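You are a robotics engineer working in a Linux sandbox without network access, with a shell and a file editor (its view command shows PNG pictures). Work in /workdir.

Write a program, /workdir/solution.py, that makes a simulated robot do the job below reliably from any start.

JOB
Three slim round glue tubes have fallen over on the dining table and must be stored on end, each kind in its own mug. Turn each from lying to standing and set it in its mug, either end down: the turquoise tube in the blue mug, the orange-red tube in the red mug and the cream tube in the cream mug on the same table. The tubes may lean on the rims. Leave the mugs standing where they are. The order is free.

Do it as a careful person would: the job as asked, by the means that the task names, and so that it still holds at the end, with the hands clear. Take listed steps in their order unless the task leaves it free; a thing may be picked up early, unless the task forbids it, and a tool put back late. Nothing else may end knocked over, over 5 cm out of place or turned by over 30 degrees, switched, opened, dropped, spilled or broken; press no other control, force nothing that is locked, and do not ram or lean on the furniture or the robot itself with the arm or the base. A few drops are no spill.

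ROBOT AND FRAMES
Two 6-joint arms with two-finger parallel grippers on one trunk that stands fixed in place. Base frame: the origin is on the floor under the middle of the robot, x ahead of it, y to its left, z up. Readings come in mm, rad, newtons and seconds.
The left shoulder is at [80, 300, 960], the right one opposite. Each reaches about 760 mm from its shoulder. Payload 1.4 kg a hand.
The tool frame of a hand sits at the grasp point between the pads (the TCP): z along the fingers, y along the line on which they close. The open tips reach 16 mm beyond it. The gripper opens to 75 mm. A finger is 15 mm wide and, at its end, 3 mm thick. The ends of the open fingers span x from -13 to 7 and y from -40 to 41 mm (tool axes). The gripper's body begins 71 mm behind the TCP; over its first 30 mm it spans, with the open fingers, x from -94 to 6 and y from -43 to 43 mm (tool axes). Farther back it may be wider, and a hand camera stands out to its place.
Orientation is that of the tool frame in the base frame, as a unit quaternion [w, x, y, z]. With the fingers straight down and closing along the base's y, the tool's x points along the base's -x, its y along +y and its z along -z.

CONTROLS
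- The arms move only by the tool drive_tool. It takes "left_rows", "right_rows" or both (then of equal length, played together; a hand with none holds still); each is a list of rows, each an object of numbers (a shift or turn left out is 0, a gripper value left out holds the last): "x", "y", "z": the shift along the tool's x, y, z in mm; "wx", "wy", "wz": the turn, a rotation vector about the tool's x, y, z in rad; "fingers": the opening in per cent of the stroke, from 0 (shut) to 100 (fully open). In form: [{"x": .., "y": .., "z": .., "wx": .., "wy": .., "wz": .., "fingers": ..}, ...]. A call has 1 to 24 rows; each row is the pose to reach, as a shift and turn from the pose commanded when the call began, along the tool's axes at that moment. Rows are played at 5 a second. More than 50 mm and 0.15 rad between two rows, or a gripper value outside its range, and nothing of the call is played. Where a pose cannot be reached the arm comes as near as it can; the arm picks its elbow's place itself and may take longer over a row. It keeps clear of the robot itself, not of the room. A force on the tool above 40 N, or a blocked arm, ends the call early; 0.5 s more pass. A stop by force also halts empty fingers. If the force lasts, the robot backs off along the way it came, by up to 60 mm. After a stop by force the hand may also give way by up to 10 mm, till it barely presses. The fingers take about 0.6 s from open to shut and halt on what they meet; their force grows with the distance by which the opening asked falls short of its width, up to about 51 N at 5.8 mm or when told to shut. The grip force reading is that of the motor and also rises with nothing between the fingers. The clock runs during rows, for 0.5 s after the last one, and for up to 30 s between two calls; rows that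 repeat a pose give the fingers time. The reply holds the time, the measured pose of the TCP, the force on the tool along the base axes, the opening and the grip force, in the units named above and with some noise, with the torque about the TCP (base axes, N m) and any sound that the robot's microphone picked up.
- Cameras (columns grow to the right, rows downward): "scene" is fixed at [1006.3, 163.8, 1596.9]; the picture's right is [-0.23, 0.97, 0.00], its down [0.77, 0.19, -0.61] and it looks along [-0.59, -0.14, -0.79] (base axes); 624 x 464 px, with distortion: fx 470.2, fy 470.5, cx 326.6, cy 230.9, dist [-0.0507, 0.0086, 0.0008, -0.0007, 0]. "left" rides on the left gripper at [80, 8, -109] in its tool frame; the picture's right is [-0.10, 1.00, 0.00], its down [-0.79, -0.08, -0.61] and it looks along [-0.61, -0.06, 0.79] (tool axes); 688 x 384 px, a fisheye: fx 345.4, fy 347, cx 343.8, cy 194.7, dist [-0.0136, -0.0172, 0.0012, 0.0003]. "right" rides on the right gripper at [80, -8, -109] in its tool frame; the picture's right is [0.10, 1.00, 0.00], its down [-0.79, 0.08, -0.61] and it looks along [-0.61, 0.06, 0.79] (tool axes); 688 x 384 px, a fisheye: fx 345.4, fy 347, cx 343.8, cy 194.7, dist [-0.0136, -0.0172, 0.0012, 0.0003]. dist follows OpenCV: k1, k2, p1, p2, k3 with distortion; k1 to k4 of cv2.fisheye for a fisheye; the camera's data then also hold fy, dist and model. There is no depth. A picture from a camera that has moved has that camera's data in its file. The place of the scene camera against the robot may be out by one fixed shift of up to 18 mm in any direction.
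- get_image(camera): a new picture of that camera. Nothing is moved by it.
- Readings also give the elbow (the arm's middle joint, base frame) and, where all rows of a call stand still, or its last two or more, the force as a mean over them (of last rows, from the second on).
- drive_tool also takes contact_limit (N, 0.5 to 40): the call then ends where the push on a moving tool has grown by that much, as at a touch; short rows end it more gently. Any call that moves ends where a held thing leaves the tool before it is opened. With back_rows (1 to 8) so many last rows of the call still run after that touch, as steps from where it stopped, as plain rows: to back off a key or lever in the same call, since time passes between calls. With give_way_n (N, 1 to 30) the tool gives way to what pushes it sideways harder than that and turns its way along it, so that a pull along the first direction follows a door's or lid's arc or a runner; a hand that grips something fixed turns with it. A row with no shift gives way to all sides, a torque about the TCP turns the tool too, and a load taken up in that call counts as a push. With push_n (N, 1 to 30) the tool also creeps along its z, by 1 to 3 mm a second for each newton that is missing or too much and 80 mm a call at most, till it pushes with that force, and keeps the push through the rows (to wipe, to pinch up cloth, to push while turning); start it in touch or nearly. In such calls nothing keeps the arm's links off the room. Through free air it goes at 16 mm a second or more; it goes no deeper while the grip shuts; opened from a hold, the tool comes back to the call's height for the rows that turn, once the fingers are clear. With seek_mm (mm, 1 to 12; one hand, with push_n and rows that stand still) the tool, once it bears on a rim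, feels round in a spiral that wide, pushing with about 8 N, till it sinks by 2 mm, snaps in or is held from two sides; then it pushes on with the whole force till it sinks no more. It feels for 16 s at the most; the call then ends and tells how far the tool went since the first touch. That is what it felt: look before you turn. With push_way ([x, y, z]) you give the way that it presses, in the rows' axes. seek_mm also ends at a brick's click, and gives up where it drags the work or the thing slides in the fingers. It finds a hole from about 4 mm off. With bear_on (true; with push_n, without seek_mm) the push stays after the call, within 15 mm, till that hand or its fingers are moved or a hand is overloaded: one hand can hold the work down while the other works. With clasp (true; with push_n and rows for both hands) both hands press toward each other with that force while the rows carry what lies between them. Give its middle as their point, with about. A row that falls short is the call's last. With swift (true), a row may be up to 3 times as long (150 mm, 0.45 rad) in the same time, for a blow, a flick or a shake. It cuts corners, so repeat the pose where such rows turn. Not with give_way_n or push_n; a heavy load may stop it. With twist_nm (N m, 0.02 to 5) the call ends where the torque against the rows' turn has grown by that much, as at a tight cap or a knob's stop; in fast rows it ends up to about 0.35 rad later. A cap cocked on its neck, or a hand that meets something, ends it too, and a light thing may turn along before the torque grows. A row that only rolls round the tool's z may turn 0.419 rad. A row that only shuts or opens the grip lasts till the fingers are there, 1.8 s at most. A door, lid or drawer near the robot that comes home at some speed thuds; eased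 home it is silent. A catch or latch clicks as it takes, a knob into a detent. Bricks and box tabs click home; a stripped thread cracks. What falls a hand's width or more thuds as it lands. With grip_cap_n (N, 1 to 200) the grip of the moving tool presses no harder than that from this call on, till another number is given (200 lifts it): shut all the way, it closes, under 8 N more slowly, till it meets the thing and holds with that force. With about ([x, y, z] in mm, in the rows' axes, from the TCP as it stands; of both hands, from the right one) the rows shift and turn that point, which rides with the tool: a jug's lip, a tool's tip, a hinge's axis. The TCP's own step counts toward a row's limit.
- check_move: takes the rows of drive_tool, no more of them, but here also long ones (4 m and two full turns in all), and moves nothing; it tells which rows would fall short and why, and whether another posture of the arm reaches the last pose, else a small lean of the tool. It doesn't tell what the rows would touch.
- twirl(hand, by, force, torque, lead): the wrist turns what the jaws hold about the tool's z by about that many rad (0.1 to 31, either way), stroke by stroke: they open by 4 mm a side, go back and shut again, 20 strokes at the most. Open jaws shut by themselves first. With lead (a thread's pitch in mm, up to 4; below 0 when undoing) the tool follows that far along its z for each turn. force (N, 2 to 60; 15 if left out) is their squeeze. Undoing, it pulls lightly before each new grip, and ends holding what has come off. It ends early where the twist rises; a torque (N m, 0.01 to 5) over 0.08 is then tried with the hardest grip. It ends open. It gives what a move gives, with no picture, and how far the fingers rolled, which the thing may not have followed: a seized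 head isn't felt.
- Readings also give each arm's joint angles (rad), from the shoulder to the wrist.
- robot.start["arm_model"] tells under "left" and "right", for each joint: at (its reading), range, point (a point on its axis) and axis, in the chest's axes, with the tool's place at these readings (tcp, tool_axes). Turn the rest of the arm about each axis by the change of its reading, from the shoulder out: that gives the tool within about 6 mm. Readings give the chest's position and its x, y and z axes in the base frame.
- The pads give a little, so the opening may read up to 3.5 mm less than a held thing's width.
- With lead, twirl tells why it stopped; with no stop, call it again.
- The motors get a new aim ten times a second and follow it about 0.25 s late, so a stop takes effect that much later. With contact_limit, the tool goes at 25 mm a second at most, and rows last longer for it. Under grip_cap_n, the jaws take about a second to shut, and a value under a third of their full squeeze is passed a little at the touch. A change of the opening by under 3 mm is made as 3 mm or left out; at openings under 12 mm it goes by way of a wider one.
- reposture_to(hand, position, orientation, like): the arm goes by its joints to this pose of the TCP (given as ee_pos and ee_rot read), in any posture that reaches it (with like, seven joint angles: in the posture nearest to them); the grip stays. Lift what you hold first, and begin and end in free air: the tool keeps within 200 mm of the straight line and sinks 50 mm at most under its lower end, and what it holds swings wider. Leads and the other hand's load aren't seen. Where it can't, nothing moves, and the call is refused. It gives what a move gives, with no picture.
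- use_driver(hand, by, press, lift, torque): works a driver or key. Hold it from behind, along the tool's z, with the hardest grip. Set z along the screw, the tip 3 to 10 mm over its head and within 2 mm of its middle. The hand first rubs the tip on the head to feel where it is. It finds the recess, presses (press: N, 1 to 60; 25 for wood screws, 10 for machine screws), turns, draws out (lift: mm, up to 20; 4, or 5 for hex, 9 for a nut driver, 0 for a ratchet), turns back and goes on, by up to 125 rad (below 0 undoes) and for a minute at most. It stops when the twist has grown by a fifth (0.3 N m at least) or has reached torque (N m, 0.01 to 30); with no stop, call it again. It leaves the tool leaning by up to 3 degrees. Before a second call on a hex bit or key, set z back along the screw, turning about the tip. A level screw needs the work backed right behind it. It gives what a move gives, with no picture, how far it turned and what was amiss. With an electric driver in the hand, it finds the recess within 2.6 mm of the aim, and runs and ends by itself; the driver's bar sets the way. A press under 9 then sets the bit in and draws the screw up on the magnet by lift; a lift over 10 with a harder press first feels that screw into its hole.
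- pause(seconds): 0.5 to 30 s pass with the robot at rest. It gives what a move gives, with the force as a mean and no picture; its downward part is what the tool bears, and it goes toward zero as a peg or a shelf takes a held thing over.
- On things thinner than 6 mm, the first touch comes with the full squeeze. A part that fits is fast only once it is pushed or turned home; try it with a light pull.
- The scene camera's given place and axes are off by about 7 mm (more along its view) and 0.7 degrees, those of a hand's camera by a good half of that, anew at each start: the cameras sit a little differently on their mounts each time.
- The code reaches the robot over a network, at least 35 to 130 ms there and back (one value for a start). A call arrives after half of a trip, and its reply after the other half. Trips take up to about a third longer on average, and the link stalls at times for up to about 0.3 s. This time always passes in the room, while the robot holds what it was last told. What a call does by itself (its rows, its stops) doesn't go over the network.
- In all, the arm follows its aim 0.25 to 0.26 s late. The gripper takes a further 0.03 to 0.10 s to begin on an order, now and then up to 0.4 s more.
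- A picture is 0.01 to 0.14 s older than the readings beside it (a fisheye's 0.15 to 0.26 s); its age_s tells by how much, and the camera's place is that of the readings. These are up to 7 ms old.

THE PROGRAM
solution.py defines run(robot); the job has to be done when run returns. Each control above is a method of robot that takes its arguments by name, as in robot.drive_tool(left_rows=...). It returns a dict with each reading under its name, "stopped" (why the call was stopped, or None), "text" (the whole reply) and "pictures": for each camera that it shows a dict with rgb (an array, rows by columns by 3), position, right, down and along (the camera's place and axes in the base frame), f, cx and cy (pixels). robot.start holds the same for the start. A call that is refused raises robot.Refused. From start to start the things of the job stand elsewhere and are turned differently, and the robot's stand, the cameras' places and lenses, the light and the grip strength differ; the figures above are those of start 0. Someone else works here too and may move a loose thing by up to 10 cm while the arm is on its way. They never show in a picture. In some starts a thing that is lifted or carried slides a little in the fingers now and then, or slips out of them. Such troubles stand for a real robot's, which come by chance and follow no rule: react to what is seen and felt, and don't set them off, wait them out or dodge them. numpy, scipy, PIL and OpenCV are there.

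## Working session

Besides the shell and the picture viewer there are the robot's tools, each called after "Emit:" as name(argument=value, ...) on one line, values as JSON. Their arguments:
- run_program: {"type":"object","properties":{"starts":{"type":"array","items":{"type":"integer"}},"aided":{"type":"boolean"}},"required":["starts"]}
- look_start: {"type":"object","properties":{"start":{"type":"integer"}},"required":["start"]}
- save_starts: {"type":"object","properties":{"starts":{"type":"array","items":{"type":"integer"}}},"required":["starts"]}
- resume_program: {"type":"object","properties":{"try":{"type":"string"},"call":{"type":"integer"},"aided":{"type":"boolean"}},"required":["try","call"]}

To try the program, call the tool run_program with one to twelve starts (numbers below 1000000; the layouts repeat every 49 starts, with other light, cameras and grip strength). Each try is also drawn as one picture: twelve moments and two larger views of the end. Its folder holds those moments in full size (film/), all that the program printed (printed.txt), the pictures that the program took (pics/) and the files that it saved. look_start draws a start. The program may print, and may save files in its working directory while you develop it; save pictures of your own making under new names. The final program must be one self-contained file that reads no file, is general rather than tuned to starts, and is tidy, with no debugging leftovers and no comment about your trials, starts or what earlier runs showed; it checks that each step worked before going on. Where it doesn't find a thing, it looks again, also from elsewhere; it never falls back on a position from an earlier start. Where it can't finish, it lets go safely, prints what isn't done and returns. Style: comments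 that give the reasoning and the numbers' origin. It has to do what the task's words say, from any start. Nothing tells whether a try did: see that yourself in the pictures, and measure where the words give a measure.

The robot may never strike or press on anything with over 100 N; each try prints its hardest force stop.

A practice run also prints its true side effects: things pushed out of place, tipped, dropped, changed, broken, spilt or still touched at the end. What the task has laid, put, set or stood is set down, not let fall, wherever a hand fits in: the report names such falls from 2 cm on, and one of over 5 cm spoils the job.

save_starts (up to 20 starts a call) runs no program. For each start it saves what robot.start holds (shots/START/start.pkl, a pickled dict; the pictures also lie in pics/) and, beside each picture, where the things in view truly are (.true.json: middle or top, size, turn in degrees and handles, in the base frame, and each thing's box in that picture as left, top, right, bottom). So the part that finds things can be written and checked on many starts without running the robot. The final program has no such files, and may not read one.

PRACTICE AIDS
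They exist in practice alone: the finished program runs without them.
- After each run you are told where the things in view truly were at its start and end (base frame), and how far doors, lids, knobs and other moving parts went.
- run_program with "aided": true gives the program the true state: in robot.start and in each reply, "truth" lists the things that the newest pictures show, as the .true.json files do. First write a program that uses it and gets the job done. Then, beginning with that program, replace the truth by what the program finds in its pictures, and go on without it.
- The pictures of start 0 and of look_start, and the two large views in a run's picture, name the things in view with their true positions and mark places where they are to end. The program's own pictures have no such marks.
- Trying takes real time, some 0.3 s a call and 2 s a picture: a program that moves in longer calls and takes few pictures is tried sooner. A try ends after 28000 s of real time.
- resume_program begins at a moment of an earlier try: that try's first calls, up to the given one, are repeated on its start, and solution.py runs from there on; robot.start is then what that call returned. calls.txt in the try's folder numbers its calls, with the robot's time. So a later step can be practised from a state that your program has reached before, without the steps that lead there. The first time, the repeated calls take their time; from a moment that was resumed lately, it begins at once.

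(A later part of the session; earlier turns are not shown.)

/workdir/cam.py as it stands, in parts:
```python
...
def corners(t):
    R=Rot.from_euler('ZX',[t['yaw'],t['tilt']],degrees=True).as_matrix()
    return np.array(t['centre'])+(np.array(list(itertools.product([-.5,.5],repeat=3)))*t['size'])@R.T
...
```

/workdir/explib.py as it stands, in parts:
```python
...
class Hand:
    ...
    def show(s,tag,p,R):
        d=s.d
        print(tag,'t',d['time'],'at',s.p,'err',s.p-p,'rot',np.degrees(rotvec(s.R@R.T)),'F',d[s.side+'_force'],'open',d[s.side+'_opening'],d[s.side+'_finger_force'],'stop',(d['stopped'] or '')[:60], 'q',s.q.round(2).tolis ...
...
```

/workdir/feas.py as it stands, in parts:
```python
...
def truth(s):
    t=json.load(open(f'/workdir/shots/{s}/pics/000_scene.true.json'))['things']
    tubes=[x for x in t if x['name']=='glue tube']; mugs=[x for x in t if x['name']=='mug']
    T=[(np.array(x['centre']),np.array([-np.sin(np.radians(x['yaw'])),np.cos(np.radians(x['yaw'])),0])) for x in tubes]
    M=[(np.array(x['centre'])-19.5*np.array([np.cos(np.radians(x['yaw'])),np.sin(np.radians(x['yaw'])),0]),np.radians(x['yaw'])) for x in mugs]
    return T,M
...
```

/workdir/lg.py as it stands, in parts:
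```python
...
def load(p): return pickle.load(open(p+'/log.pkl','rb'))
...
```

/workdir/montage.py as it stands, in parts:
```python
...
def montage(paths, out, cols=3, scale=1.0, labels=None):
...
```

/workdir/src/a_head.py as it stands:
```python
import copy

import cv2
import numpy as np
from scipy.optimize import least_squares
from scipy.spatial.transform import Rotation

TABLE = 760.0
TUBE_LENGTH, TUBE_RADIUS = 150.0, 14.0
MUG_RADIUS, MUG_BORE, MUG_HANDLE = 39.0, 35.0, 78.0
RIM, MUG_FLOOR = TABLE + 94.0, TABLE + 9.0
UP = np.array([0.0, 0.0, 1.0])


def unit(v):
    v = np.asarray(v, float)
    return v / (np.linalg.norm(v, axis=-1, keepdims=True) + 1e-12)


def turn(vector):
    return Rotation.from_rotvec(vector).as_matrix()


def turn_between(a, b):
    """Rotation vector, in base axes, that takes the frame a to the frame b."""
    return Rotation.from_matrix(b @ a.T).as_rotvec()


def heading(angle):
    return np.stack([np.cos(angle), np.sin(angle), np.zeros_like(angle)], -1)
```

View /workdir/v/a.png

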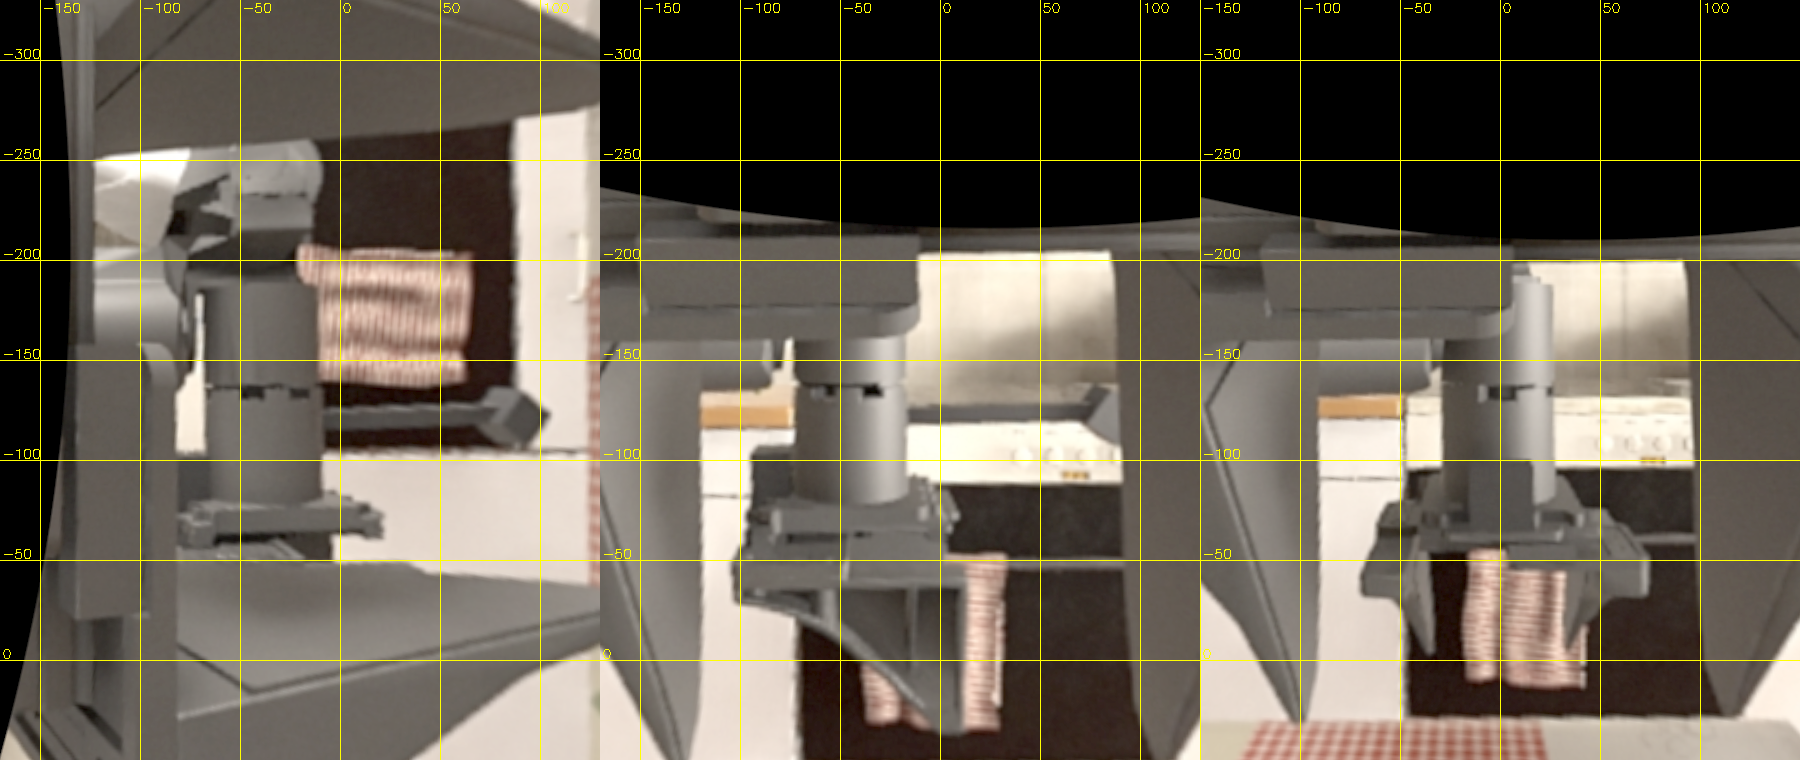

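View /workdir/v/b.png

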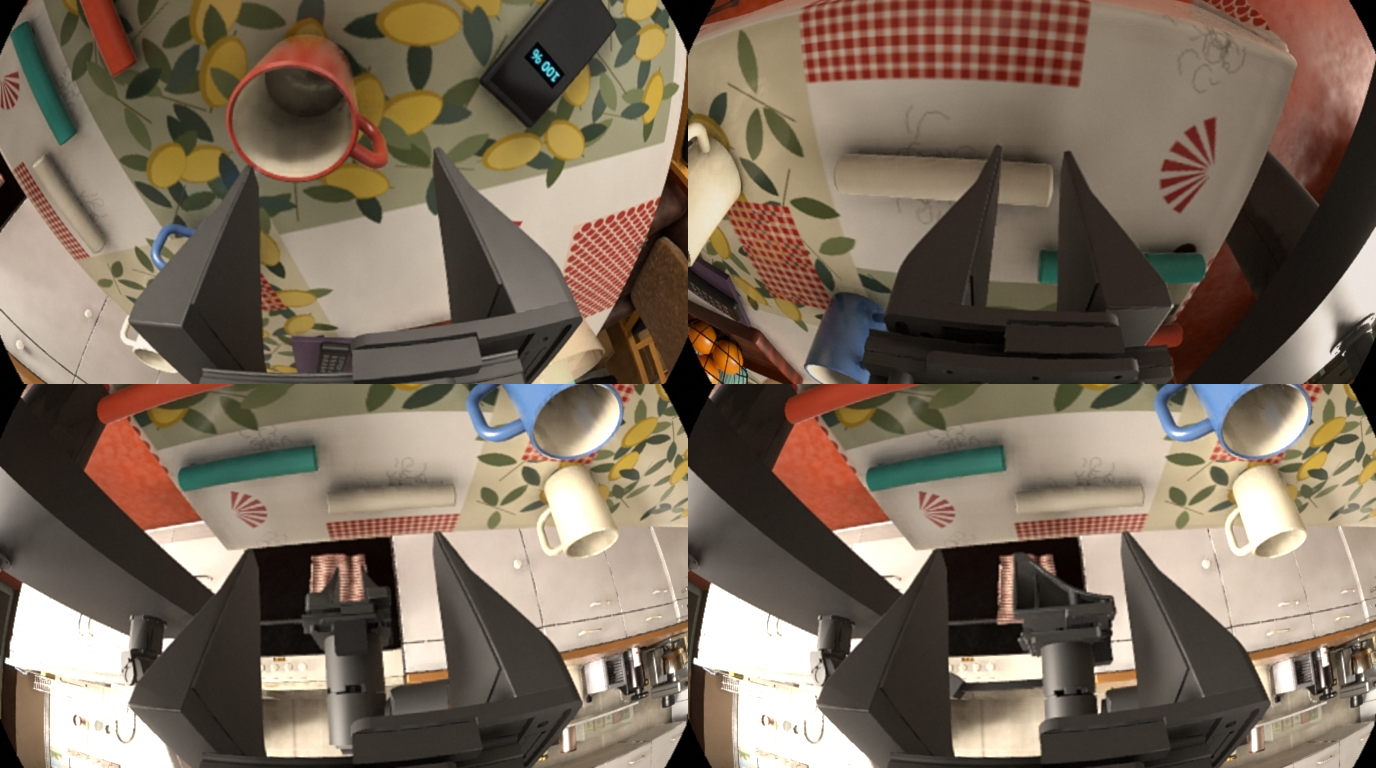

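```bash
cd /workdir; cat > src/b_cam.py <<'E'


def sample(image, pixels):
    """Values of an image at an array of pixel places; zero outside of it."""
    flat = pixels.reshape(-1, 2).astype(np.float32)
    padded = np.pad(flat, ((0, -len(flat) % 256), (0, 0))).reshape(-1, 256, 2)
    values = cv2.remap(image, padded, None, cv2.INTER_LINEAR).reshape(-1, *image.shape[2:])
    return values[:len(flat)].reshape(pixels.shape[:-1] + image.shape[2:])


def blur(image, sigma):
    return cv2.GaussianBlur(image, (0, 0), sigma)


class View:
    """A picture with the lens and the place of the camera that took it."""

    def __init__(self, picture):
        self.rgb = np.asarray(picture["rgb"], np.float32)
        self.place = np.array(picture["position"], float)
        axes = np.column_stack([picture["right"], picture["down"], picture["along"]])
        self.axes = Rotation.from_matrix(axes).as_matrix()
        self.focal = np.array([picture["f"], picture.get("fy", picture["f"])])
        self.centre = np.array([picture["cx"], picture["cy"]])
        self.dist = np.array(picture.get("dist", np.zeros(5)), float)
        self.fisheye = picture.get("model") == "fisheye"
        self.pivot = self.place
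        # How far each pixel sees before the robot is in the way. A fisheye is dark
        # beyond about 1 rad from its axis.
        self.depth = np.full(self.rgb.shape[:2], 5000, np.float32)
        if self.fisheye:
            rows, columns = np.indices(self.depth.shape)
            self.depth[np.hypot(columns - self.centre[0], rows - self.centre[1]) > 0.96 * self.focal[0]] = 0

    def moved(self, change):
        """The same picture with its camera shifted and turned about the pivot."""
        other, spin = copy.copy(self), turn(change[3:])
        other.pivot = self.pivot + change[:3]
        other.place = other.pivot + spin @ (self.place - self.pivot)
        other.axes = spin @ self.axes
        return other

    def project(self, points):
        x, y, z = np.moveaxis(((points - self.place) @ self.axes).astype(np.float32), -1, 0)
        k = self.dist.astype(np.float32)
        if self.fisheye:
            r = np.hypot(x, y) + 1e-6
            t = np.minimum(np.arctan2(r, z), 1.4)
            s = t * t
            scale = t * (1 + s * (k[0] + s * (k[1] + s * (k[2] + s * k[3])))) / r
            u, v = x * scale, y * scale
        else:
            z = np.maximum(z, 0.5 * np.hypot(x, y) + 1e-6)
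            x, y = x / z, y / z
            s = x * x + y * y
            scale = 1 + s * (k[0] + s * (k[1] + s * k[4]))
            u = x * scale + 2 * k[2] * x * y + k[3] * (s + 2 * x * x)
            v = y * scale + 2 * k[3] * x * y + k[2] * (s + 2 * y * y)
        return np.stack([u * self.focal[0] + self.centre[0], v * self.focal[1] + self.centre[1]], -1)

    def on_table(self, rays):
        way = rays @ self.axes.T
        return self.place + way * ((TABLE - self.place[2]) / np.minimum(way[:, 2:], -0.05))

    def sees(self, points, pixels=None):
        pixels = self.project(points) if pixels is None else pixels
        return sample(self.depth, pixels) > norm(points - self.place)

    def hide_balls(self, centres, radii):
        ranges = norm(centres - self.place)
        ahead = (centres - self.place) @ self.axes[:, 2] > 0.3 * ranges
        cover = np.full_like(self.depth, 5000)
        for i in np.argsort(-ranges):
            if ahead[i]:
                size = 1.1 * self.focal[0] * radii[i] / ranges[i]
                cv2.circle(cover, self.project(centres[i]).astype(int).tolist(), int(size), float(ranges[i]), -1)
        self.depth = np.minimum(self.depth, cover)

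    def hide_solid(self, corners):
        """Hides the convex solid with these corners; its edges bend in a fisheye."""
        share = np.linspace(0, 1, 6)[:, None, None, None]
        pixels = self.project(corners[:, None] * share + corners[None] * (1 - share))
        cv2.fillConvexPoly(self.depth, cv2.convexHull(pixels.reshape(-1, 2).astype(np.int32)), 0)

    def develop(self, white):
        """Works out the colours, against the cloth's white, and the edges."""
        self.white = white
        log = np.log(blur(self.rgb, 0.7) / white + 0.06).astype(np.float32)
        # Brightness, red against green, green against blue: as logarithms, the last
        # two stay the same in light and shade.
        self.colour = np.dstack([log.mean(-1), log[..., 0] - log[..., 1], log[..., 1] - log[..., 2]])
        weighted = self.colour * np.float32([1.0, 1.0, 1.5])
        dx, dy = (cv2.Sobel(weighted, -1, *order, scale=1 / 8) for order in ((1, 0), (0, 1)))
        xx, yy, xy = (dx * dx).sum(-1), (dy * dy).sum(-1), (dx * dy).sum(-1)
        # Each edge as the doubled angle of its gradient, with a length near 1 on its crest
        # however faint it is; 0.015 a pixel is about the grain.
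        strongest = cv2.dilate(xx + yy, np.ones((3, 3))) + 0.015 ** 2
        self.edges = np.dstack([xx - yy, 2 * xy]) / strongest[..., None]

    def outline(self, points, tangents, edges):
        """From -1 to 1: how well an edge runs along each tangent; and whether it is in sight."""
        pixels = self.project(points)
        dx, dy = np.moveaxis(self.project(points + tangents) - pixels, -1, 0)
        found = sample(edges, pixels)
        fit = (found[..., 0] * (dy * dy - dx * dx) - found[..., 1] * 2 * dx * dy) / (dx * dx + dy * dy + 1e-9)
        return fit, self.sees(points, pixels)

    def tint(self, points, likeness):
        pixels = self.project(points)
        return sample(likeness, pixels), self.sees(points, pixels)


MAP_STEP = 2.0
MAP = np.stack(np.meshgrid(np.arange(150, 950, MAP_STEP), np.arange(-450, 500, MAP_STEP),
                           [TABLE], indexing="ij"), -1)[:, :, 0]


def cloth_white(view):
    """The white of the cloth: of all on the table, it is the brightest in blue."""
    spots = MAP[::3, ::3]
    values = sample(blur(view.rgb, 0.7), view.project(spots))[view.sees(spots)]
    values = values[values.max(1) < 252]
    low, high = np.percentile(values[:, 2], [85, 97])
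    return np.median(values[(values[:, 2] >= low) & (values[:, 2] <= high)], 0)


def carried_white(scene, view):
    """The same white in another picture, from the part of the table that both show."""
    spots = MAP[::4, ::4].reshape(-1, 3)
    spots = spots[scene.sees(spots) & view.sees(spots) & (unit(view.place - spots)[:, 2] > 0.4)]
    if len(spots) < 100:
        return np.percentile(view.rgb[view.depth > 0].mean(-1), 90) * np.ones(3)
    theirs, ours = (sample(blur(v.rgb, 2), v.project(spots)) + 1 for v in (scene, view))
    bright = theirs[:, 1] > np.median(theirs[:, 1])
    return scene.white * np.median(ours[bright] / theirs[bright], 0)


def pattern_map(view):
    """The table top as seen from above, in contrasts that don't depend on the light."""
    pixels = view.project(MAP)
    flat = blur(sample(np.log(blur(view.rgb, 1.0 if view.fisheye else 0.3) + 12), pixels), 0.7)
    seen = view.sees(MAP, pixels) & (unit(view.place - MAP)[..., 2] > 0.35)
    return flat - cv2.blur(flat, (19, 19)), seen


def peak(three):
    """Where the parabola through three values has its top, from the middle one."""
    return 0.5 * (three[2] - three[0]) / max(2 * three[1] - three[0] - three[2], 1e-6)


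def match_pattern(scene, scene_map, view, reach):
    """Rays of both cameras to the same spots of the cloth, or None."""
    (ours, ours_seen), (theirs, theirs_seen) = pattern_map(view), scene_map
    half, reach = 13, int(reach / MAP_STEP)
    box = np.ones((2 * half + 1, 2 * half + 1), np.uint8)
    usable = cv2.erode(ours_seen.astype(np.uint8), box, borderValue=0) & theirs_seen
    usable &= cv2.blur((ours ** 2).sum(-1), box.shape) > 0.08 ** 2
    theirs = np.pad(theirs, ((reach, reach), (reach, reach), (0, 0)))
    spots = np.argwhere(usable[::10, ::10]) * 10
    pairs = []
    for i, j in spots[::len(spots) // 200 + 1]:
        patch = ours[i - half:i + half + 1, j - half:j + half + 1]
        window = theirs[i - half:i + half + 2 * reach + 1, j - half:j + half + 2 * reach + 1]
        fit = cv2.matchTemplate(window, patch, cv2.TM_CCOEFF_NORMED)
        a, b = np.unravel_index(fit.argmax(), fit.shape)
        if fit[a, b] > 0.55 and 0 < min(a, b) and max(a, b) < 2 * reach:
            shift = [a - reach + peak(fit[a - 1:a + 2, b]), b - reach + peak(fit[a, b - 1:b + 2]), 0]
            pairs.append([MAP[i, j], MAP[i, j] + MAP_STEP * np.array(shift)])
    if len(pairs) < 15:
        return None
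    # Two maps of one plane differ by a homography; what stands on the table drops out.
    pairs = np.array(pairs)
    _, good = cv2.findHomography(pairs[:, 0, :2], pairs[:, 1, :2], cv2.RANSAC, 3.0)
    if good is None or good.sum() < 15:
        return None
    pairs = pairs[good[:, 0] > 0]
    return unit(pairs[:, 0] - view.place) @ view.axes, unit(pairs[:, 1] - scene.place) @ scene.axes


SCENE_DOUBT = np.array([12, 12, 12, 0.01, 0.01, 0.01])
HAND_DOUBT = np.array([5, 5, 5, 0.05, 0.05, 0.05])


def align(scene, views, scene_too=False, reaches=(60, 12)):
    """Changes of pose (scene first) with which all views show the cloth in the same place."""
    doubt = np.concatenate([SCENE_DOUBT * (1 if scene_too else 1e-4)] + [HAND_DOUBT] * len(views))
    change = np.zeros(len(doubt))

    def posed(x):
        return [v.moved(c) for v, c in zip([scene] + views, (x * doubt).reshape(-1, 6))]

    def misfit(x):
        top, *rest = posed(x)
        gaps = [(v.on_table(m[0]) - top.on_table(m[1]))[:, :2].ravel() / 2.0
                for v, m in zip(rest, matches) if m]
        return np.concatenate(gaps + [x])

    for reach in reaches:
        top, *rest = posed(change)
        scene_map = pattern_map(top) if scene_too else scene.pattern
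        matches = [match_pattern(top, scene_map, v, reach) for v in rest]
        change = least_squares(misfit, change, max_nfev=12).x
    scene_change, *changes = (change * doubt).reshape(-1, 6)
    return scene_change, [c if m else None for c, m in zip(changes, matches)]
E
python3 - <<'E'
s=open('/workdir/src/a_head.py').read()
s=s.replace('''def unit(v):
    v = np.asarray(v, float)
    return v / (np.linalg.norm(v, axis=-1, keepdims=True) + 1e-12)
''','''def norm(v):
    return np.sqrt(np.einsum("...i,...i", v, v))


def unit(v):
    return v / (norm(v)[..., None] + 1e-12)
''')
open('/workdir/src/a_head.py','w').write(s)
E
cat > src/c_find.py <<'E'


def near(value, middle, width):
    return np.exp(-0.5 * ((value - middle) / width) ** 2)


def above(value, low, high):
    return np.clip((value - low) / (high - low), 0, 1)


def likeness(view, what):
    """From 0 to 1 for each pixel: how much it has the colour of the named thing."""
    light, red, yellow = np.moveaxis(view.colour, -1, 0)
    if what == "turquoise tube":
        return above(-red, 0.2, 0.45) * near(yellow, 0.0, 0.2)
    if what == "orange-red tube":
        return above(red, 0.35, 0.6) * near(yellow, 0.22, 0.2) * above(light, -1.6, -1.1)
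    if what == "cream tube":
        return near(red, 0.02, 0.05) * near(yellow, 0.06, 0.09) * above(light, -1.1, -0.5)
    if what == "blue mug":
        return above(-yellow, 0.04, 0.16) * above(-red, -0.2, -0.05)
    if what == "red mug":
        return above(red, 0.18, 0.45)
    if what == "cream mug":
        return near(red, 0.05, 0.07) * near(yellow, 0.14, 0.14) * above(light, -1.2, -0.6)
    return near(red, 0.05, 0.06) * near(yellow, 0.12, 0.1) * above(light, -1.9, -1.4)


def average(value, seen):
    """Mean over the last axis of what is in sight; it fades when under half of it is."""
    return (value * seen).sum(-1) / np.maximum(seen.sum(-1), 0.5 * seen.shape[-1])


class Evidence:
    """What one picture says for a thing of one kind at any number of poses."""

    def __init__(self, view, what):
        self.view, self.what = view, what
        self.sharp = (view.edges, likeness(view, what).astype(np.float32))
        self.soft = (1.5 * blur(view.edges, 2.0 if view.fisheye else 1.2), blur(self.sharp[1], 1.0))
        if what.endswith("mug"):
            self.lining = likeness(view, "lining").astype(np.float32)

    def tube_parts(self, centre, axis, soft=False):
        view, (edges, colour) = self.view, self.soft if soft else self.sharp
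        centre, axis = centre[:, None], axis[:, None]
        side = unit(np.cross(axis, centre - view.place))
        front = np.cross(axis, side)
        line = centre + np.linspace(-66, 66, 6 if soft else 14)[:, None] * axis
        flanks = [view.outline(line + s * TUBE_RADIUS * side, axis, edges) for s in (1, -1)]
        arc = np.array([-0.5, 0.5] if soft else [-0.9, -0.45, 0, 0.45, 0.9])[:, None]
        ends = []
        for s in (1, -1):
            # The outline is the near half of an end that faces away, else the far half.
            # The ends are rounded off by about 1 mm.
            end = centre + s * (TUBE_LENGTH / 2 - 0.5) * axis
            out = -front * np.sign(((view.place - end) * s * axis).sum(-1, keepdims=True))
            ends.append(view.outline(end + (TUBE_RADIUS - 1) * (np.cos(arc) * out + np.sin(arc) * side),
                                     np.cos(arc) * side - np.sin(arc) * out, edges))
        inner = np.concatenate([line + s * TUBE_RADIUS * side for s in (0.45, -0.45)], 1)
        outer = np.concatenate([line + s * TUBE_RADIUS * side for s in (1.6, -1.6)], 1)
        inside, seen = view.tint(inner, colour)
        crossing, _ = view.outline(line, axis, edges)
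        return dict(flanks=np.array([average(*f) for f in flanks]), ends=np.array([average(*e) for e in ends]),
                    inside=average(inside, seen), outside=average(*view.tint(outer, colour)),
                    crossing=np.maximum(-crossing, 0).mean(-1), seen=seen.mean(-1),
                    ends_seen=np.array([e[1].mean(-1) for e in ends]))

    def tube(self, centre, axis, soft=False):
        p = self.tube_parts(centre, axis, soft)
        outline = 0.4 * p["flanks"].mean(0) + 0.25 * p["flanks"].min(0) + 0.35 * p["ends"].mean(0)
        if self.what == "cream tube":
            return outline * p["inside"] + 0.2 * (p["inside"] - 1) - p["crossing"]
        return 0.6 * outline * p["inside"] + 0.4 * (p["inside"] - p["outside"])

    def mug(self, middle, soft=False):
        view, (edges, colour) = self.view, self.soft if soft else self.sharp
        rim = np.column_stack([middle[:, :2], np.full(len(middle), RIM)])[:, None]
        towards = view.place - rim
        facing = np.arctan2(towards[..., 1], towards[..., 0])
        round_ = np.linspace(0, 2 * np.pi, 12 if soft else 32, endpoint=False)
        out, along = heading(round_), heading(round_ + np.pi / 2)
        bore = average(*view.outline(rim + MUG_BORE * out, along, edges))
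        lip = average(*view.outline(rim + MUG_RADIUS * out, along, edges))
        lining = average(*view.tint(rim + 24 * out[::2], self.lining))
        drop = np.linspace(15, 70, 3 if soft else 6)[:, None] * UP
        spread = np.arccos(np.minimum(MUG_RADIUS / norm(towards[..., :2]), 1))
        walls = np.concatenate([rim + MUG_RADIUS * heading(facing + s * spread) - drop for s in (1, -1)], 1)
        wall = average(*view.outline(walls, UP, edges))
        faces = np.concatenate([rim + MUG_RADIUS * heading(facing + s * spread) - drop[:-1]
                                for s in (-0.6, 0, 0.6)], 1)
        glaze = average(*view.tint(faces, colour))
        return (0.45 * bore + 0.3 * lip + 0.25 * wall) * (0.4 + 0.6 * lining) * np.minimum(0.2 + 1.4 * glaze, 1)


def climb(score, start, spread, rounds=7, size=150):
    """The best parameters near the start: draws at random, then again about the best draws."""
    draw = np.random.default_rng(0)
    best, cover = np.array(start, float), np.diag(np.square(spread))
    middle = best
    for _ in range(rounds):
        tries = np.vstack([best, middle, middle + draw.standard_normal((size, len(best))) @ np.linalg.cholesky(cover).T])
        values = score(tries)
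        order = np.argsort(-values)
        best, value, good = tries[order[0]], values[order[0]], tries[order[:size // 8]]
        middle, cover = good.mean(0), 0.15 * cover + np.atleast_2d(np.cov(good.T))
    return best, value


def peaks(poses, values, count, apart):
    """The best few poses that lie apart from each other."""
    found = []
    while len(found) < count and len(poses):
        found.append(poses[values.argmax()])
        far = norm(poses[:, :2] - found[-1][:2]) > apart
        poses, values = poses[far], values[far]
    return found


def grid(step, height, about=None, reach=None):
    spots = MAP[::int(step / MAP_STEP), ::int(step / MAP_STEP)].reshape(-1, 3) + (height - TABLE) * UP
    return spots if about is None else spots[norm(spots[:, :2] - about[:2]) < reach]


def lying(poses):
    """Middles and axes of tubes that lie on the table at (x, y, heading)."""
    return np.column_stack([poses[:, :2], np.full(len(poses), TABLE + TUBE_RADIUS)]), heading(poses[:, 2])


def search_lying(view, what, about=None, reach=None):
    """Likely (score, pose) of a lying tube, best first."""
    clue = Evidence(view, what)
    spots = grid(6, TABLE + TUBE_RADIUS, about, reach)
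    spots = spots[np.multiply(*view.tint(spots, clue.soft[1])) > 0.35]
    angles = np.arange(0, np.pi, np.pi / 30)
    poses = np.column_stack([np.repeat(spots[:, :2], len(angles), 0), np.tile(angles, len(spots))])
    # A cheap sieve first: the colour and both flanks at three places along the tube.
    centre, axis = lying(poses)
    line = centre[:, None] + np.array([-55, 0, 55])[:, None] * axis[:, None]
    keep = average(*view.tint(line, clue.soft[1])) > 0.4
    poses, line, axis = poses[keep], line[keep], axis[keep, None]
    side = TUBE_RADIUS * unit(np.cross(axis, line[:, :1] - view.place))
    flanks = np.minimum(*(average(*view.outline(line + s * side, axis, clue.soft[0])) for s in (1, -1)))
    poses = poses[np.argsort(-flanks)[:4000]]
    if not len(poses):
        return []
    found = [climb(lambda p: clue.tube(*lying(p)), pose, [4, 4, 0.04])[::-1]
             for pose in peaks(poses, clue.tube(*lying(poses), soft=True), 4, 25)]
    return sorted(found, key=lambda f: -f[0])


def search_mug(view, what, about=None, reach=None):
    """Likely (score, middle) of a mug, best first."""
    clue = Evidence(view, what)
    spots = grid(4, RIM, about, reach)
    spots = spots[view.sees(spots)][:, :2]
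    if not len(spots):
        return []
    found = [climb(clue.mug, spot, [2.5, 2.5], 4, 60)[::-1] for spot in peaks(spots, clue.mug(spots, soft=True), 4, 25)]
    return sorted(found, key=lambda f: -f[0])
E
cat > t_find.py <<'E'
for f in ('a_head','b_cam','c_find'): exec(open(f'src/{f}.py').read())
import pickle,time,sys
from feas import truth
np.set_printoptions(precision=2,suppress=True,linewidth=200)
cal=pickle.load(open('cal.pkl','rb'))
TN=['turquoise tube','orange-red tube','cream tube']; MN=['blue mug','red mug','cream mug']
R={}
for s in range(49):
    d=pickle.load(open(f'shots/{s}/start.pkl','rb')); v=View(d['pictures']['scene']).moved(cal[s][0]); T,M=truth(s)
    v.develop(cloth_white(v))
    for k in range(3):
        for name,fn,c in((TN[k],search_lying,T[k][0]),(MN[k],search_mug,M[k][0])):
            t=time.time(); f=fn(v,name); t=time.time()-t
            e=[norm(p[:2]-c[:2]) for _,p in f]
            good=[(a,p) for (a,p),x in zip(f,e) if x<15]; bad=[a for (a,p),x in zip(f,e) if x>60]
            g=good[0][0] if good else -1; b=max(bad+[0])
            R.setdefault(name,[]).append((g,b,e[0],t,*(f[0][1][:2]-c[:2])))
            if g<b+0.12 or e[0]>10: print(s,name,[(round(a,2),(p[:2]-c[:2]).round()) for a,p in f[:3]])
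for n in R:
    A=np.array(R[n]); print(n,'true',np.percentile(A[:,0],[0,10,50]),'false',np.percentile(A[:,1],[50,90,100]),'err',np.percentile(A[:,2],[50,90,100]),'t',A[:,3].mean().round(2),np.median(A[:,4:],0))
E
python3 t_find.py | sed 's/array//g;s/np.float64//g'
```

```text
1 cream tube [((0.49), ([-11.,   3.])), ((0.37), ([ -1., -12.])), ((0.3), ([ 4., -6.]))]
6 cream tube [((0.3), ([246., -91.])), ((0.28), ([-0.,  5.])), ((0.22), ([  9., -12.]))]
11 cream tube [((0.37), ([-2.,  0.])), ((0.36), ([-2.,  7.])), ((0.3), ([245., -90.]))]
15 blue mug [((0.23), ([ -9., -10.])), ((0.11), ([3., 7.])), ((0.1), ([-15.,  23.]))]
15 cream tube [((0.27), ([-26.,  10.])), ((0.26), ([ 22., -50.])), ((0.21), ([-125.,   52.]))]
23 cream tube [((0.19), ([-8., -1.])), ((0.14), ([124., -17.])), ((0.14), ([289., -76.]))]
25 blue mug [((0.2), ([-10.,  -2.])), ((0.15), ([306., -54.])), ((0.11), ([256.,  52.]))]
26 orange-red tube [((0.63), ([ 1., -1.])), ((0.62), ([ 2., -1.])), ((0.51), ([-74.,  45.]))]
30 blue mug [((0.25), ([-11.,   2.])), ((0.08), ([ 127., -119.])), ((0.08), ([-145.,  170.]))]
30 cream mug [((0.35), ([-4.,  2.])), ((0.26), ([-134.,  121.])), ((0.18), ([42., -2.]))]
34 cream tube [((0.35), ([-2.,  1.])), ((0.28), ([  6., -11.])), ((0.27), ([ 245., -103.]))]
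40 orange-red tube [((0.72), ([-5., -3.])), ((0.68), ([ -81., -204.])), ((0.66), ([ -81., -232.]))]
40 cream tube [((0.24), ([-3., -1.])), ((0.19), ([247., -65.])), ((0.14), ([346., -82.]))]
41 blue mug [((0.21), ([-6., -3.])), ((0.11), ([145., -82.])), ((0.09), ([-133.,  176.]))]
41 cream tube [((0.46), ([-11.,   0.])), ((0.33), ([10., 11.])), ((0.2), ([ -1., -11.]))]
42 cream tube [((0.27), ([-6., -1.])), ((0.17), ([249., -71.])), ((0.16), ([455., -80.]))]
42 cream mug [((0.59), ([-10.,  -3.])), ((0.17), ([43., 48.])), ((0.12), ([-206.,  119.]))]
43 cream tube [((0.38), ([-1., -3.])), ((0.3), ([ 10., -13.])), ((0.3), ([ 249., -109.]))]
44 blue mug [((0.36), ([-11.,   3.])), ((0.1), ([267.,  29.])), ((0.1), ([ 129., -189.]))]
45 orange-red tube [((0.79), ([-6., -3.])), ((0.69), ([-81., 325.])), ((0.67), ([-81., 270.]))]
45 cream tube [((0.4), ([ 22., -19.])), ((0.35), ([21.,  7.])), ((0.33), ([ 22., -52.]))]
46 cream tube [((0.2), ([-4.,  6.])), ((0.14), ([-23.,   0.])), ((0.14), ([172., -47.]))]
48 blue mug [((0.27), ([-10.,   4.])), ((0.11), ([378.,  63.])), ((0.09), ([350.,  -1.]))]
48 red mug [((0.28), ([-5., -2.])), ((0.2), ([526., 134.])), ((0.11), ([521.,  30.]))]
48 cream mug [((0.41), ([-5., -1.])), ((0.3), ([-159.,  137.])), ((0.22), ([115.,  22.]))]
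turquoise tube true [0.74 0.77 0.82] false [0. 0. 0.] err [3.36 5.94 7.86] t 0.11 [-2.56 -0.04]
blue mug true [0.2  0.26 0.44] false [0.11 0.12 0.15] err [ 4.39  9.17 13.73] t 0.29 [-3.85 -0.  ]
orange-red tube true [0.56 0.69 0.76] false [0.36 0.56 0.69] err [3.86 6.35 8.44] t 0.22 [-2.53 -0.35]
red mug true [0.28 0.31 0.42] false [0.14 0.2  0.28] err [4.38 6.59 8.99] t 0.28 [-2.62 -1.45]
cream tube true [-1.    0.26  0.43] false [0.12 0.27 0.3 ] err [  4.13   9.7  262.27] t 0.35 [-2.47  0.12]
cream mug true [0.35 0.44 0.51] false [0.19 0.3  0.36] err [ 4.47  8.25 10.47] t 0.27 [-3.56 -1.22]
```

```bash
cd /workdir; cat > viz.py <<'E'
import numpy as np, cv2
def crop(v,c,size=100,k=3,draws=(),img=None):
    u=v.project(np.array(c,float)); o=u-size/2
    src=np.clip(v.rgb[...,::-1],0,255).astype(np.uint8) if img is None else img
    im=cv2.warpAffine(src,np.array([[k,0,-o[0]*k],[0,k,-o[1]*k]],float),(int(size*k),int(size*k)),flags=cv2.INTER_CUBIC)
    for P,col in draws:
        for p in (v.project(P).reshape(-1,2)-o)*k: cv2.circle(im,(int(round(p[0])),int(round(p[1]))),1,col,-1)
    return im
def edgeimg(v):
    e=v.edges; h=(np.arctan2(e[...,1],e[...,0])/2/np.pi%1*180).astype(np.uint8); m=np.clip(np.hypot(e[...,0],e[...,1])*255,0,255).astype(np.uint8)
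    return cv2.cvtColor(np.dstack([h,np.full_like(h,255),m]),cv2.COLOR_HSV2BGR)
def tube_pts(v,c,u):
    c=np.array(c,float); s=np.cross(u,c-v.place); s/=np.linalg.norm(s); f=np.cross(u,s); a=np.linspace(0,2*np.pi,14)[:,None]
    return np.vstack([c+np.linspace(-75,75,12)[:,None]*u+g*14*s for g in(1,-1)]+[c+g*75*u+14*(np.cos(a)*s+np.sin(a)*f) for g in (1,-1)])
def mug_pts(m):
    a=np.linspace(0,2*np.pi,30)[:,None]; r=np.hstack([np.cos(a),np.sin(a),0*a])
    return np.vstack([np.r_[m[:2],854]+R*r for R in (35,39)]+[np.r_[m[:2],760]+39*r[::2]])
def grey(x): return cv2.cvtColor(np.clip(x*255,0,255).astype(np.uint8),cv2.COLOR_GRAY2BGR)
E
cat > t_v.py <<'E'
exec(open('t_find.py').read().split('R={}')[0])
from viz import *; from montage import montage
ims=[]
for s,name in [(15,'blue mug'),(25,'blue mug'),(15,'cream tube'),(23,'cream tube'),(45,'cream tube'),(6,'cream tube'),(11,'cream tube'),(42,'cream mug')]:
    d=pickle.load(open(f'shots/{s}/start.pkl','rb')); v=View(d['pictures']['scene']).moved(cal[s][0]); T,M=truth(s); v.develop(cloth_white(v))
    if 'mug' in name:
        f=search_mug(v,name); P=mug_pts(f[0][1]); c=M[MN.index(name)][0]
    else:
        f=search_lying(v,name); a,b=lying(f[0][1][None]); P=tube_pts(v,a[0],b[0]); c=T[TN.index(name)][0]
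    ims+=[crop(v,c,draws=[(P,(0,255,0))]),crop(v,c,img=edgeimg(v)),crop(v,c,img=grey(likeness(v,name)))]
montage(ims,'v/a.png',6)
E
python3 t_v.py
```

```text
(no output)
```

View /workdir/v/a.png

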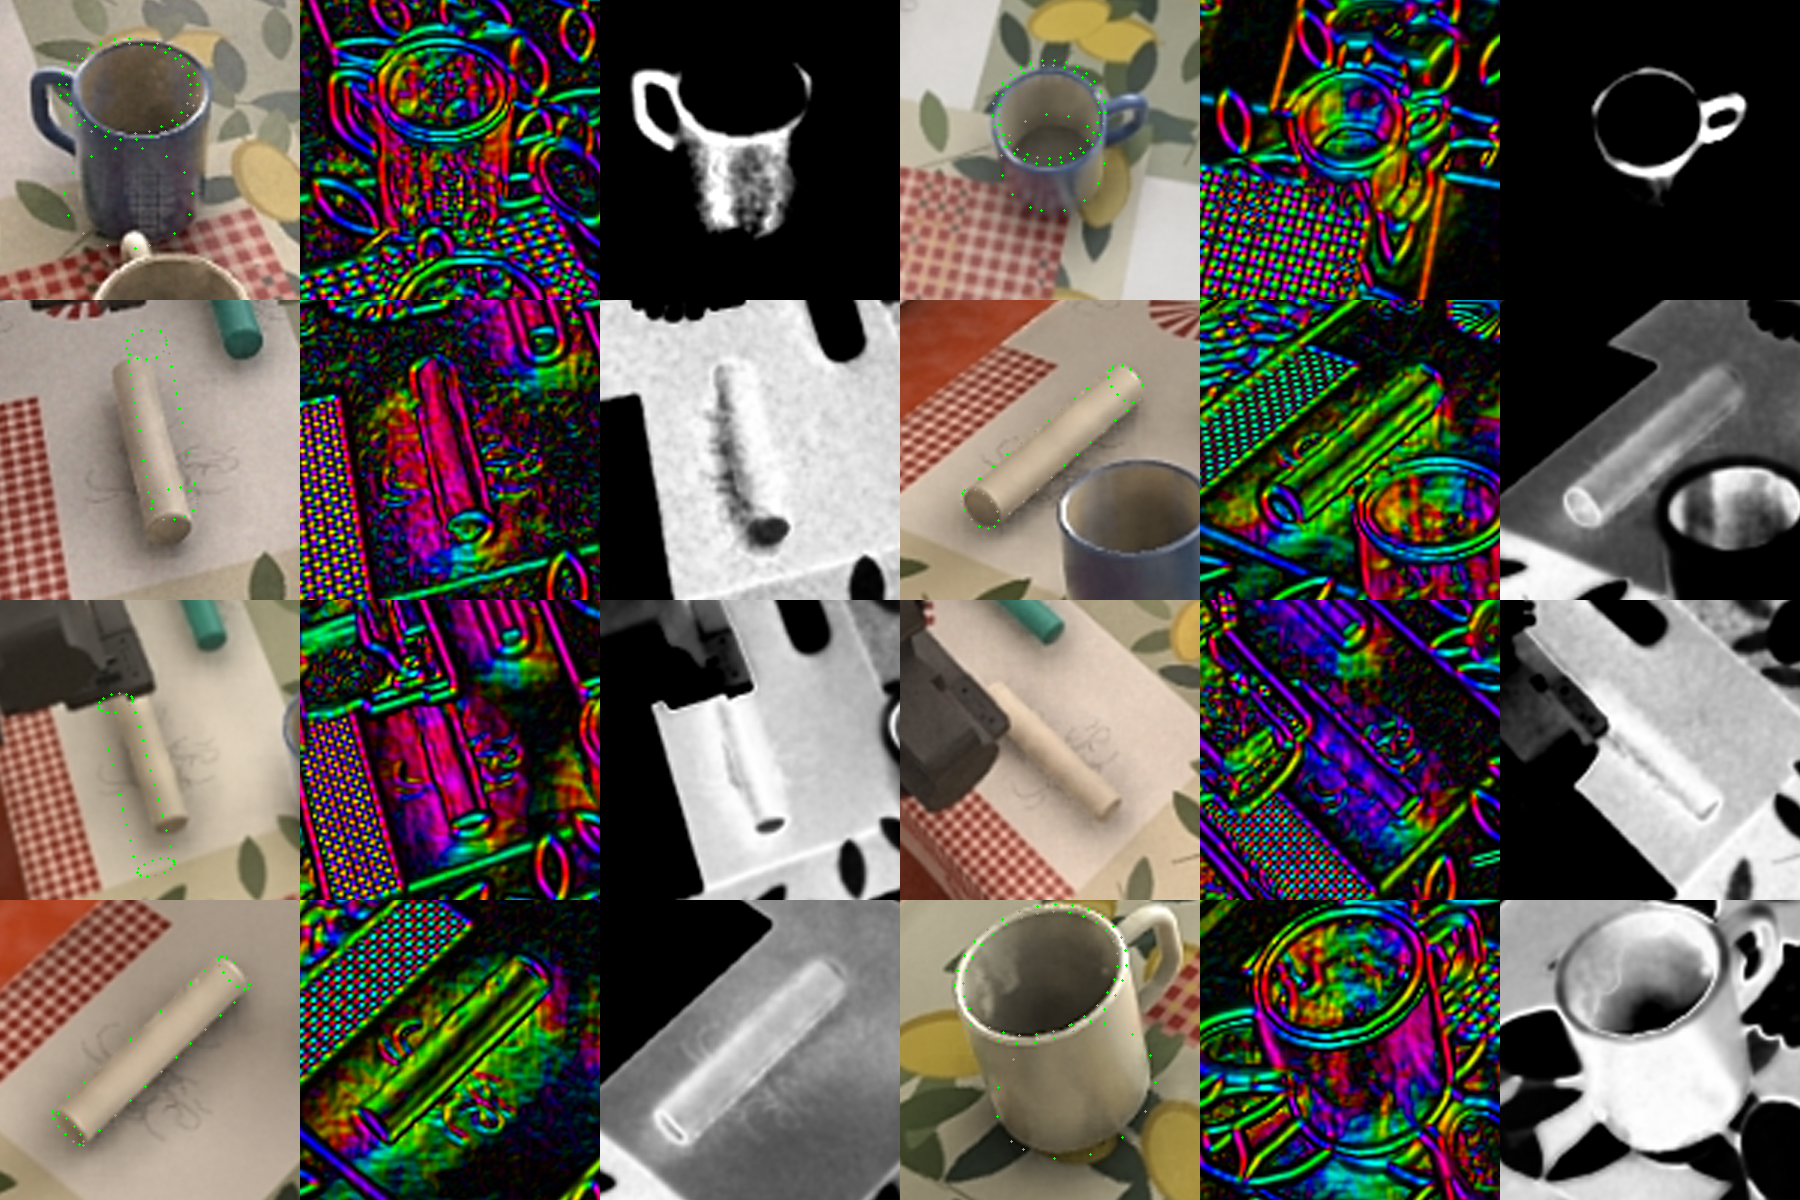

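```bash
cd /workdir; cat > t_v.py <<'E'
exec(open('t_find.py').read().split('R={}')[0])
from viz import *; from montage import montage; from lg import *
L=load('runs/007_start11')
sc=View(L[0][1]['scene']['pictures']['scene']); hs=[View(L[0][1][c]['pictures'][c]) for c in('left','right')]
a,b=align(sc,hs,True,(70,24,8)); sc=sc.moved(a); sc.pattern=pattern_map(sc); sc.develop(cloth_white(sc))
T,M=truth(11); ims=[]
for o,k in ((L[1][1],1),(L[-1][1],0),(L[-1][1],2)):
    v=View(o['left']['pictures']['left']); t=time.time(); _,(c,)=align(sc,[v]); print(time.time()-t); v=v.moved(c); v.develop(carried_white(sc,v))
    f=search_mug(v,MN[k],M[k][0],30); print(f[0],M[k][0],v.white)
    m=f[0][1]; r=np.linspace(0,2*np.pi,60)
    print([(R,round(float(average(*v.outline(np.r_[m,RIM]+R*heading(r),heading(r+np.pi/2),v.edges))),2)) for R in range(31,43)])
    h=heading(M[k][1]); H=np.r_[m,0]+np.array([[R*h+z*UP for R in (39,50,60,70,78)] for z in range(770,860,10)])
    ims.append(crop(v,np.r_[m,820],(200,200,100)[len(ims)],(3,3,6)[len(ims)],[(mug_pts(m),(0,255,0)),(H,(255,0,255))]))
montage(ims,'v/a.png',3)
# shelf corners from two scene pictures
def ray(s,u):
    d=pickle.load(open(f'shots/{s}/start.pkl','rb')); v=View(d['pictures']['scene']).moved(cal[s][0])
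    return v
v=ray(3,0); v1=ray(13,0)
for z in (850,870,890,910):
    o=[]
    for vv,uv in ((v,(485,75)),(v,(480,135)),(v1,(366,101)),(v1,(76,270)),(v1,(27,214))):
        r=least_squares(lambda x: vv.project(np.r_[x,z]).astype(float)-uv,[100,0],diff_step=1e-2,x_scale=100); o.append(r.x.round())
    print(z,o)
E
python3 t_v.py | sed 's/array//g;s/np.float64//g'
```

```text
0.5337815284729004
((0.4622099787645958), ([438.18, 196.33])) [440.85 198.73 807.  ] [156.99 141.21 119.55]
[(31, 0.03), (32, -0.04), (33, 0.06), (34, 0.19), (35, 0.5), (36, 0.48), (37, 0.52), (38, 0.65), (39, 0.56), (40, 0.2), (41, 0.28), (42, 0.12)]
0.47519350051879883
((0.2794789054534134), ([588.26,  46.52])) [592.97  47.18 807.  ] [183.62 168.01 143.77]
[(31, -0.05), (32, 0.0), (33, 0.09), (34, 0.21), (35, 0.53), (36, 0.7), (37, 0.47), (38, 0.38), (39, 0.47), (40, 0.5), (41, 0.4), (42, 0.25)]
0.49264073371887207
((0.2293660125281855), ([ 714.15, -140.34])) [ 718.15 -138.78  807.  ] [183.62 168.01 143.77]
[(31, 0.26), (32, 0.33), (33, 0.42), (34, 0.47), (35, 0.47), (36, 0.44), (37, 0.42), (38, 0.39), (39, 0.36), (40, 0.33), (41, 0.28), (42, 0.23)]
850 [([0., 0.]), ([180.,   0.]), ([329.,   0.]), ([0., 0.]), ([0., 0.])]
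870 [([0., 0.]), ([199.,   0.]), ([342.,   0.]), ([0., 0.]), ([0., 0.])]
890 [([0., 0.]), ([219.,   0.]), ([184., 391.]), ([0., 0.]), ([0., 0.])]
910 [([0., 0.]), ([238.,   0.]), ([368.,   0.]), ([0., 0.]), ([0., 0.])]
```

View /workdir/v/a.png

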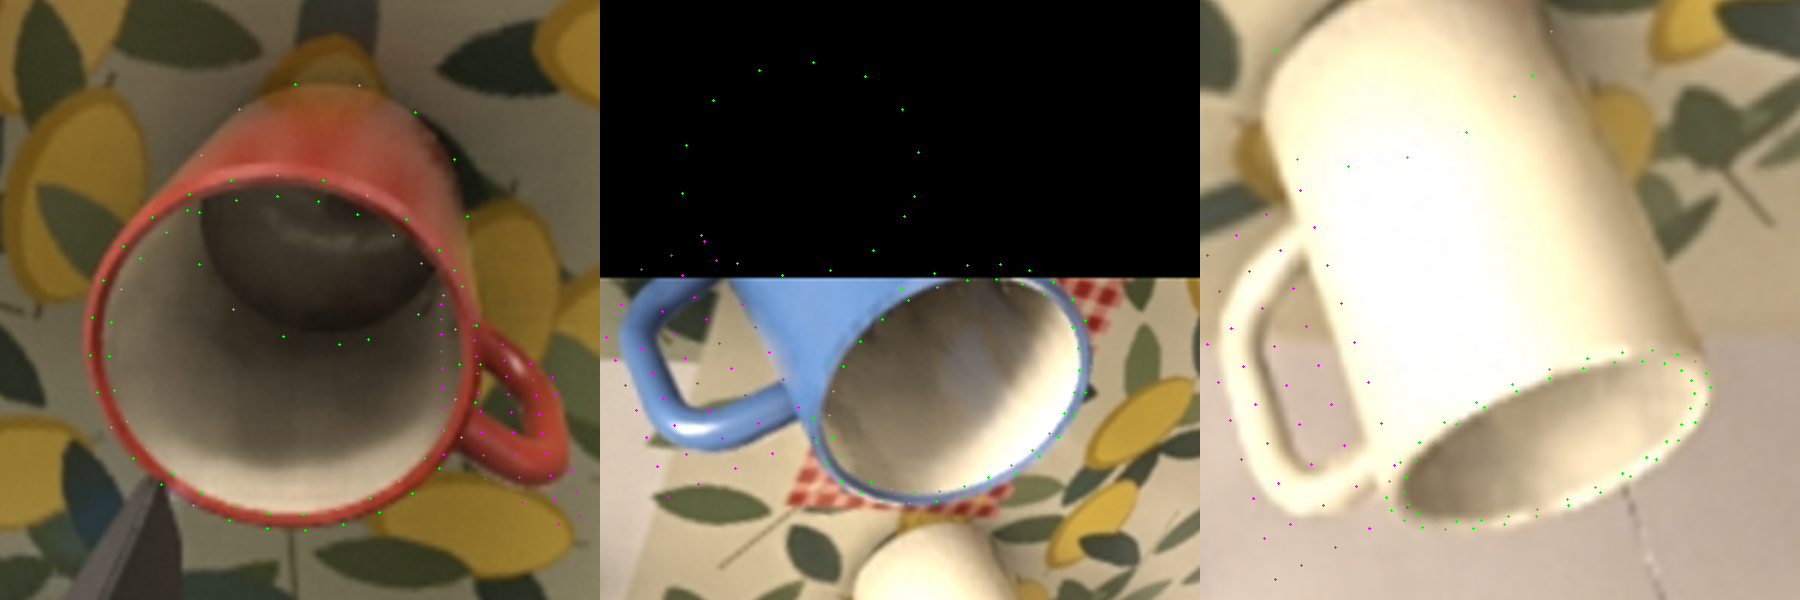

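```bash
cd /workdir; cat > t_v.py <<'E'
exec(open('t_find.py').read().split('R={}')[0])
from viz import *; from montage import montage
ims=[]
import itertools
lo,hi=np.array([-20,-390,845.]),np.array([165,390,892.])
for s in (3,13,2,17,1,33):
    d=pickle.load(open(f'shots/{s}/start.pkl','rb')); v=View(d['pictures']['scene']).moved(cal[s][0])
    im=v.rgb[...,::-1].astype(np.uint8).copy(); im=(255*(im/255.)**0.6).astype(np.uint8)
    C=np.array(list(itertools.product(*zip(lo,hi))))
    for a in C:
        for b in C:
            if (a!=b).sum()==1:
                for p in v.project(np.linspace(a,b,25)): cv2.circle(im,p.round().astype(int).tolist(),1,(0,255,0),-1)
    ims.append(im[:330])
montage(ims,'v/a.png',3)
E
python3 t_v.py
```

```text
(no output)
```

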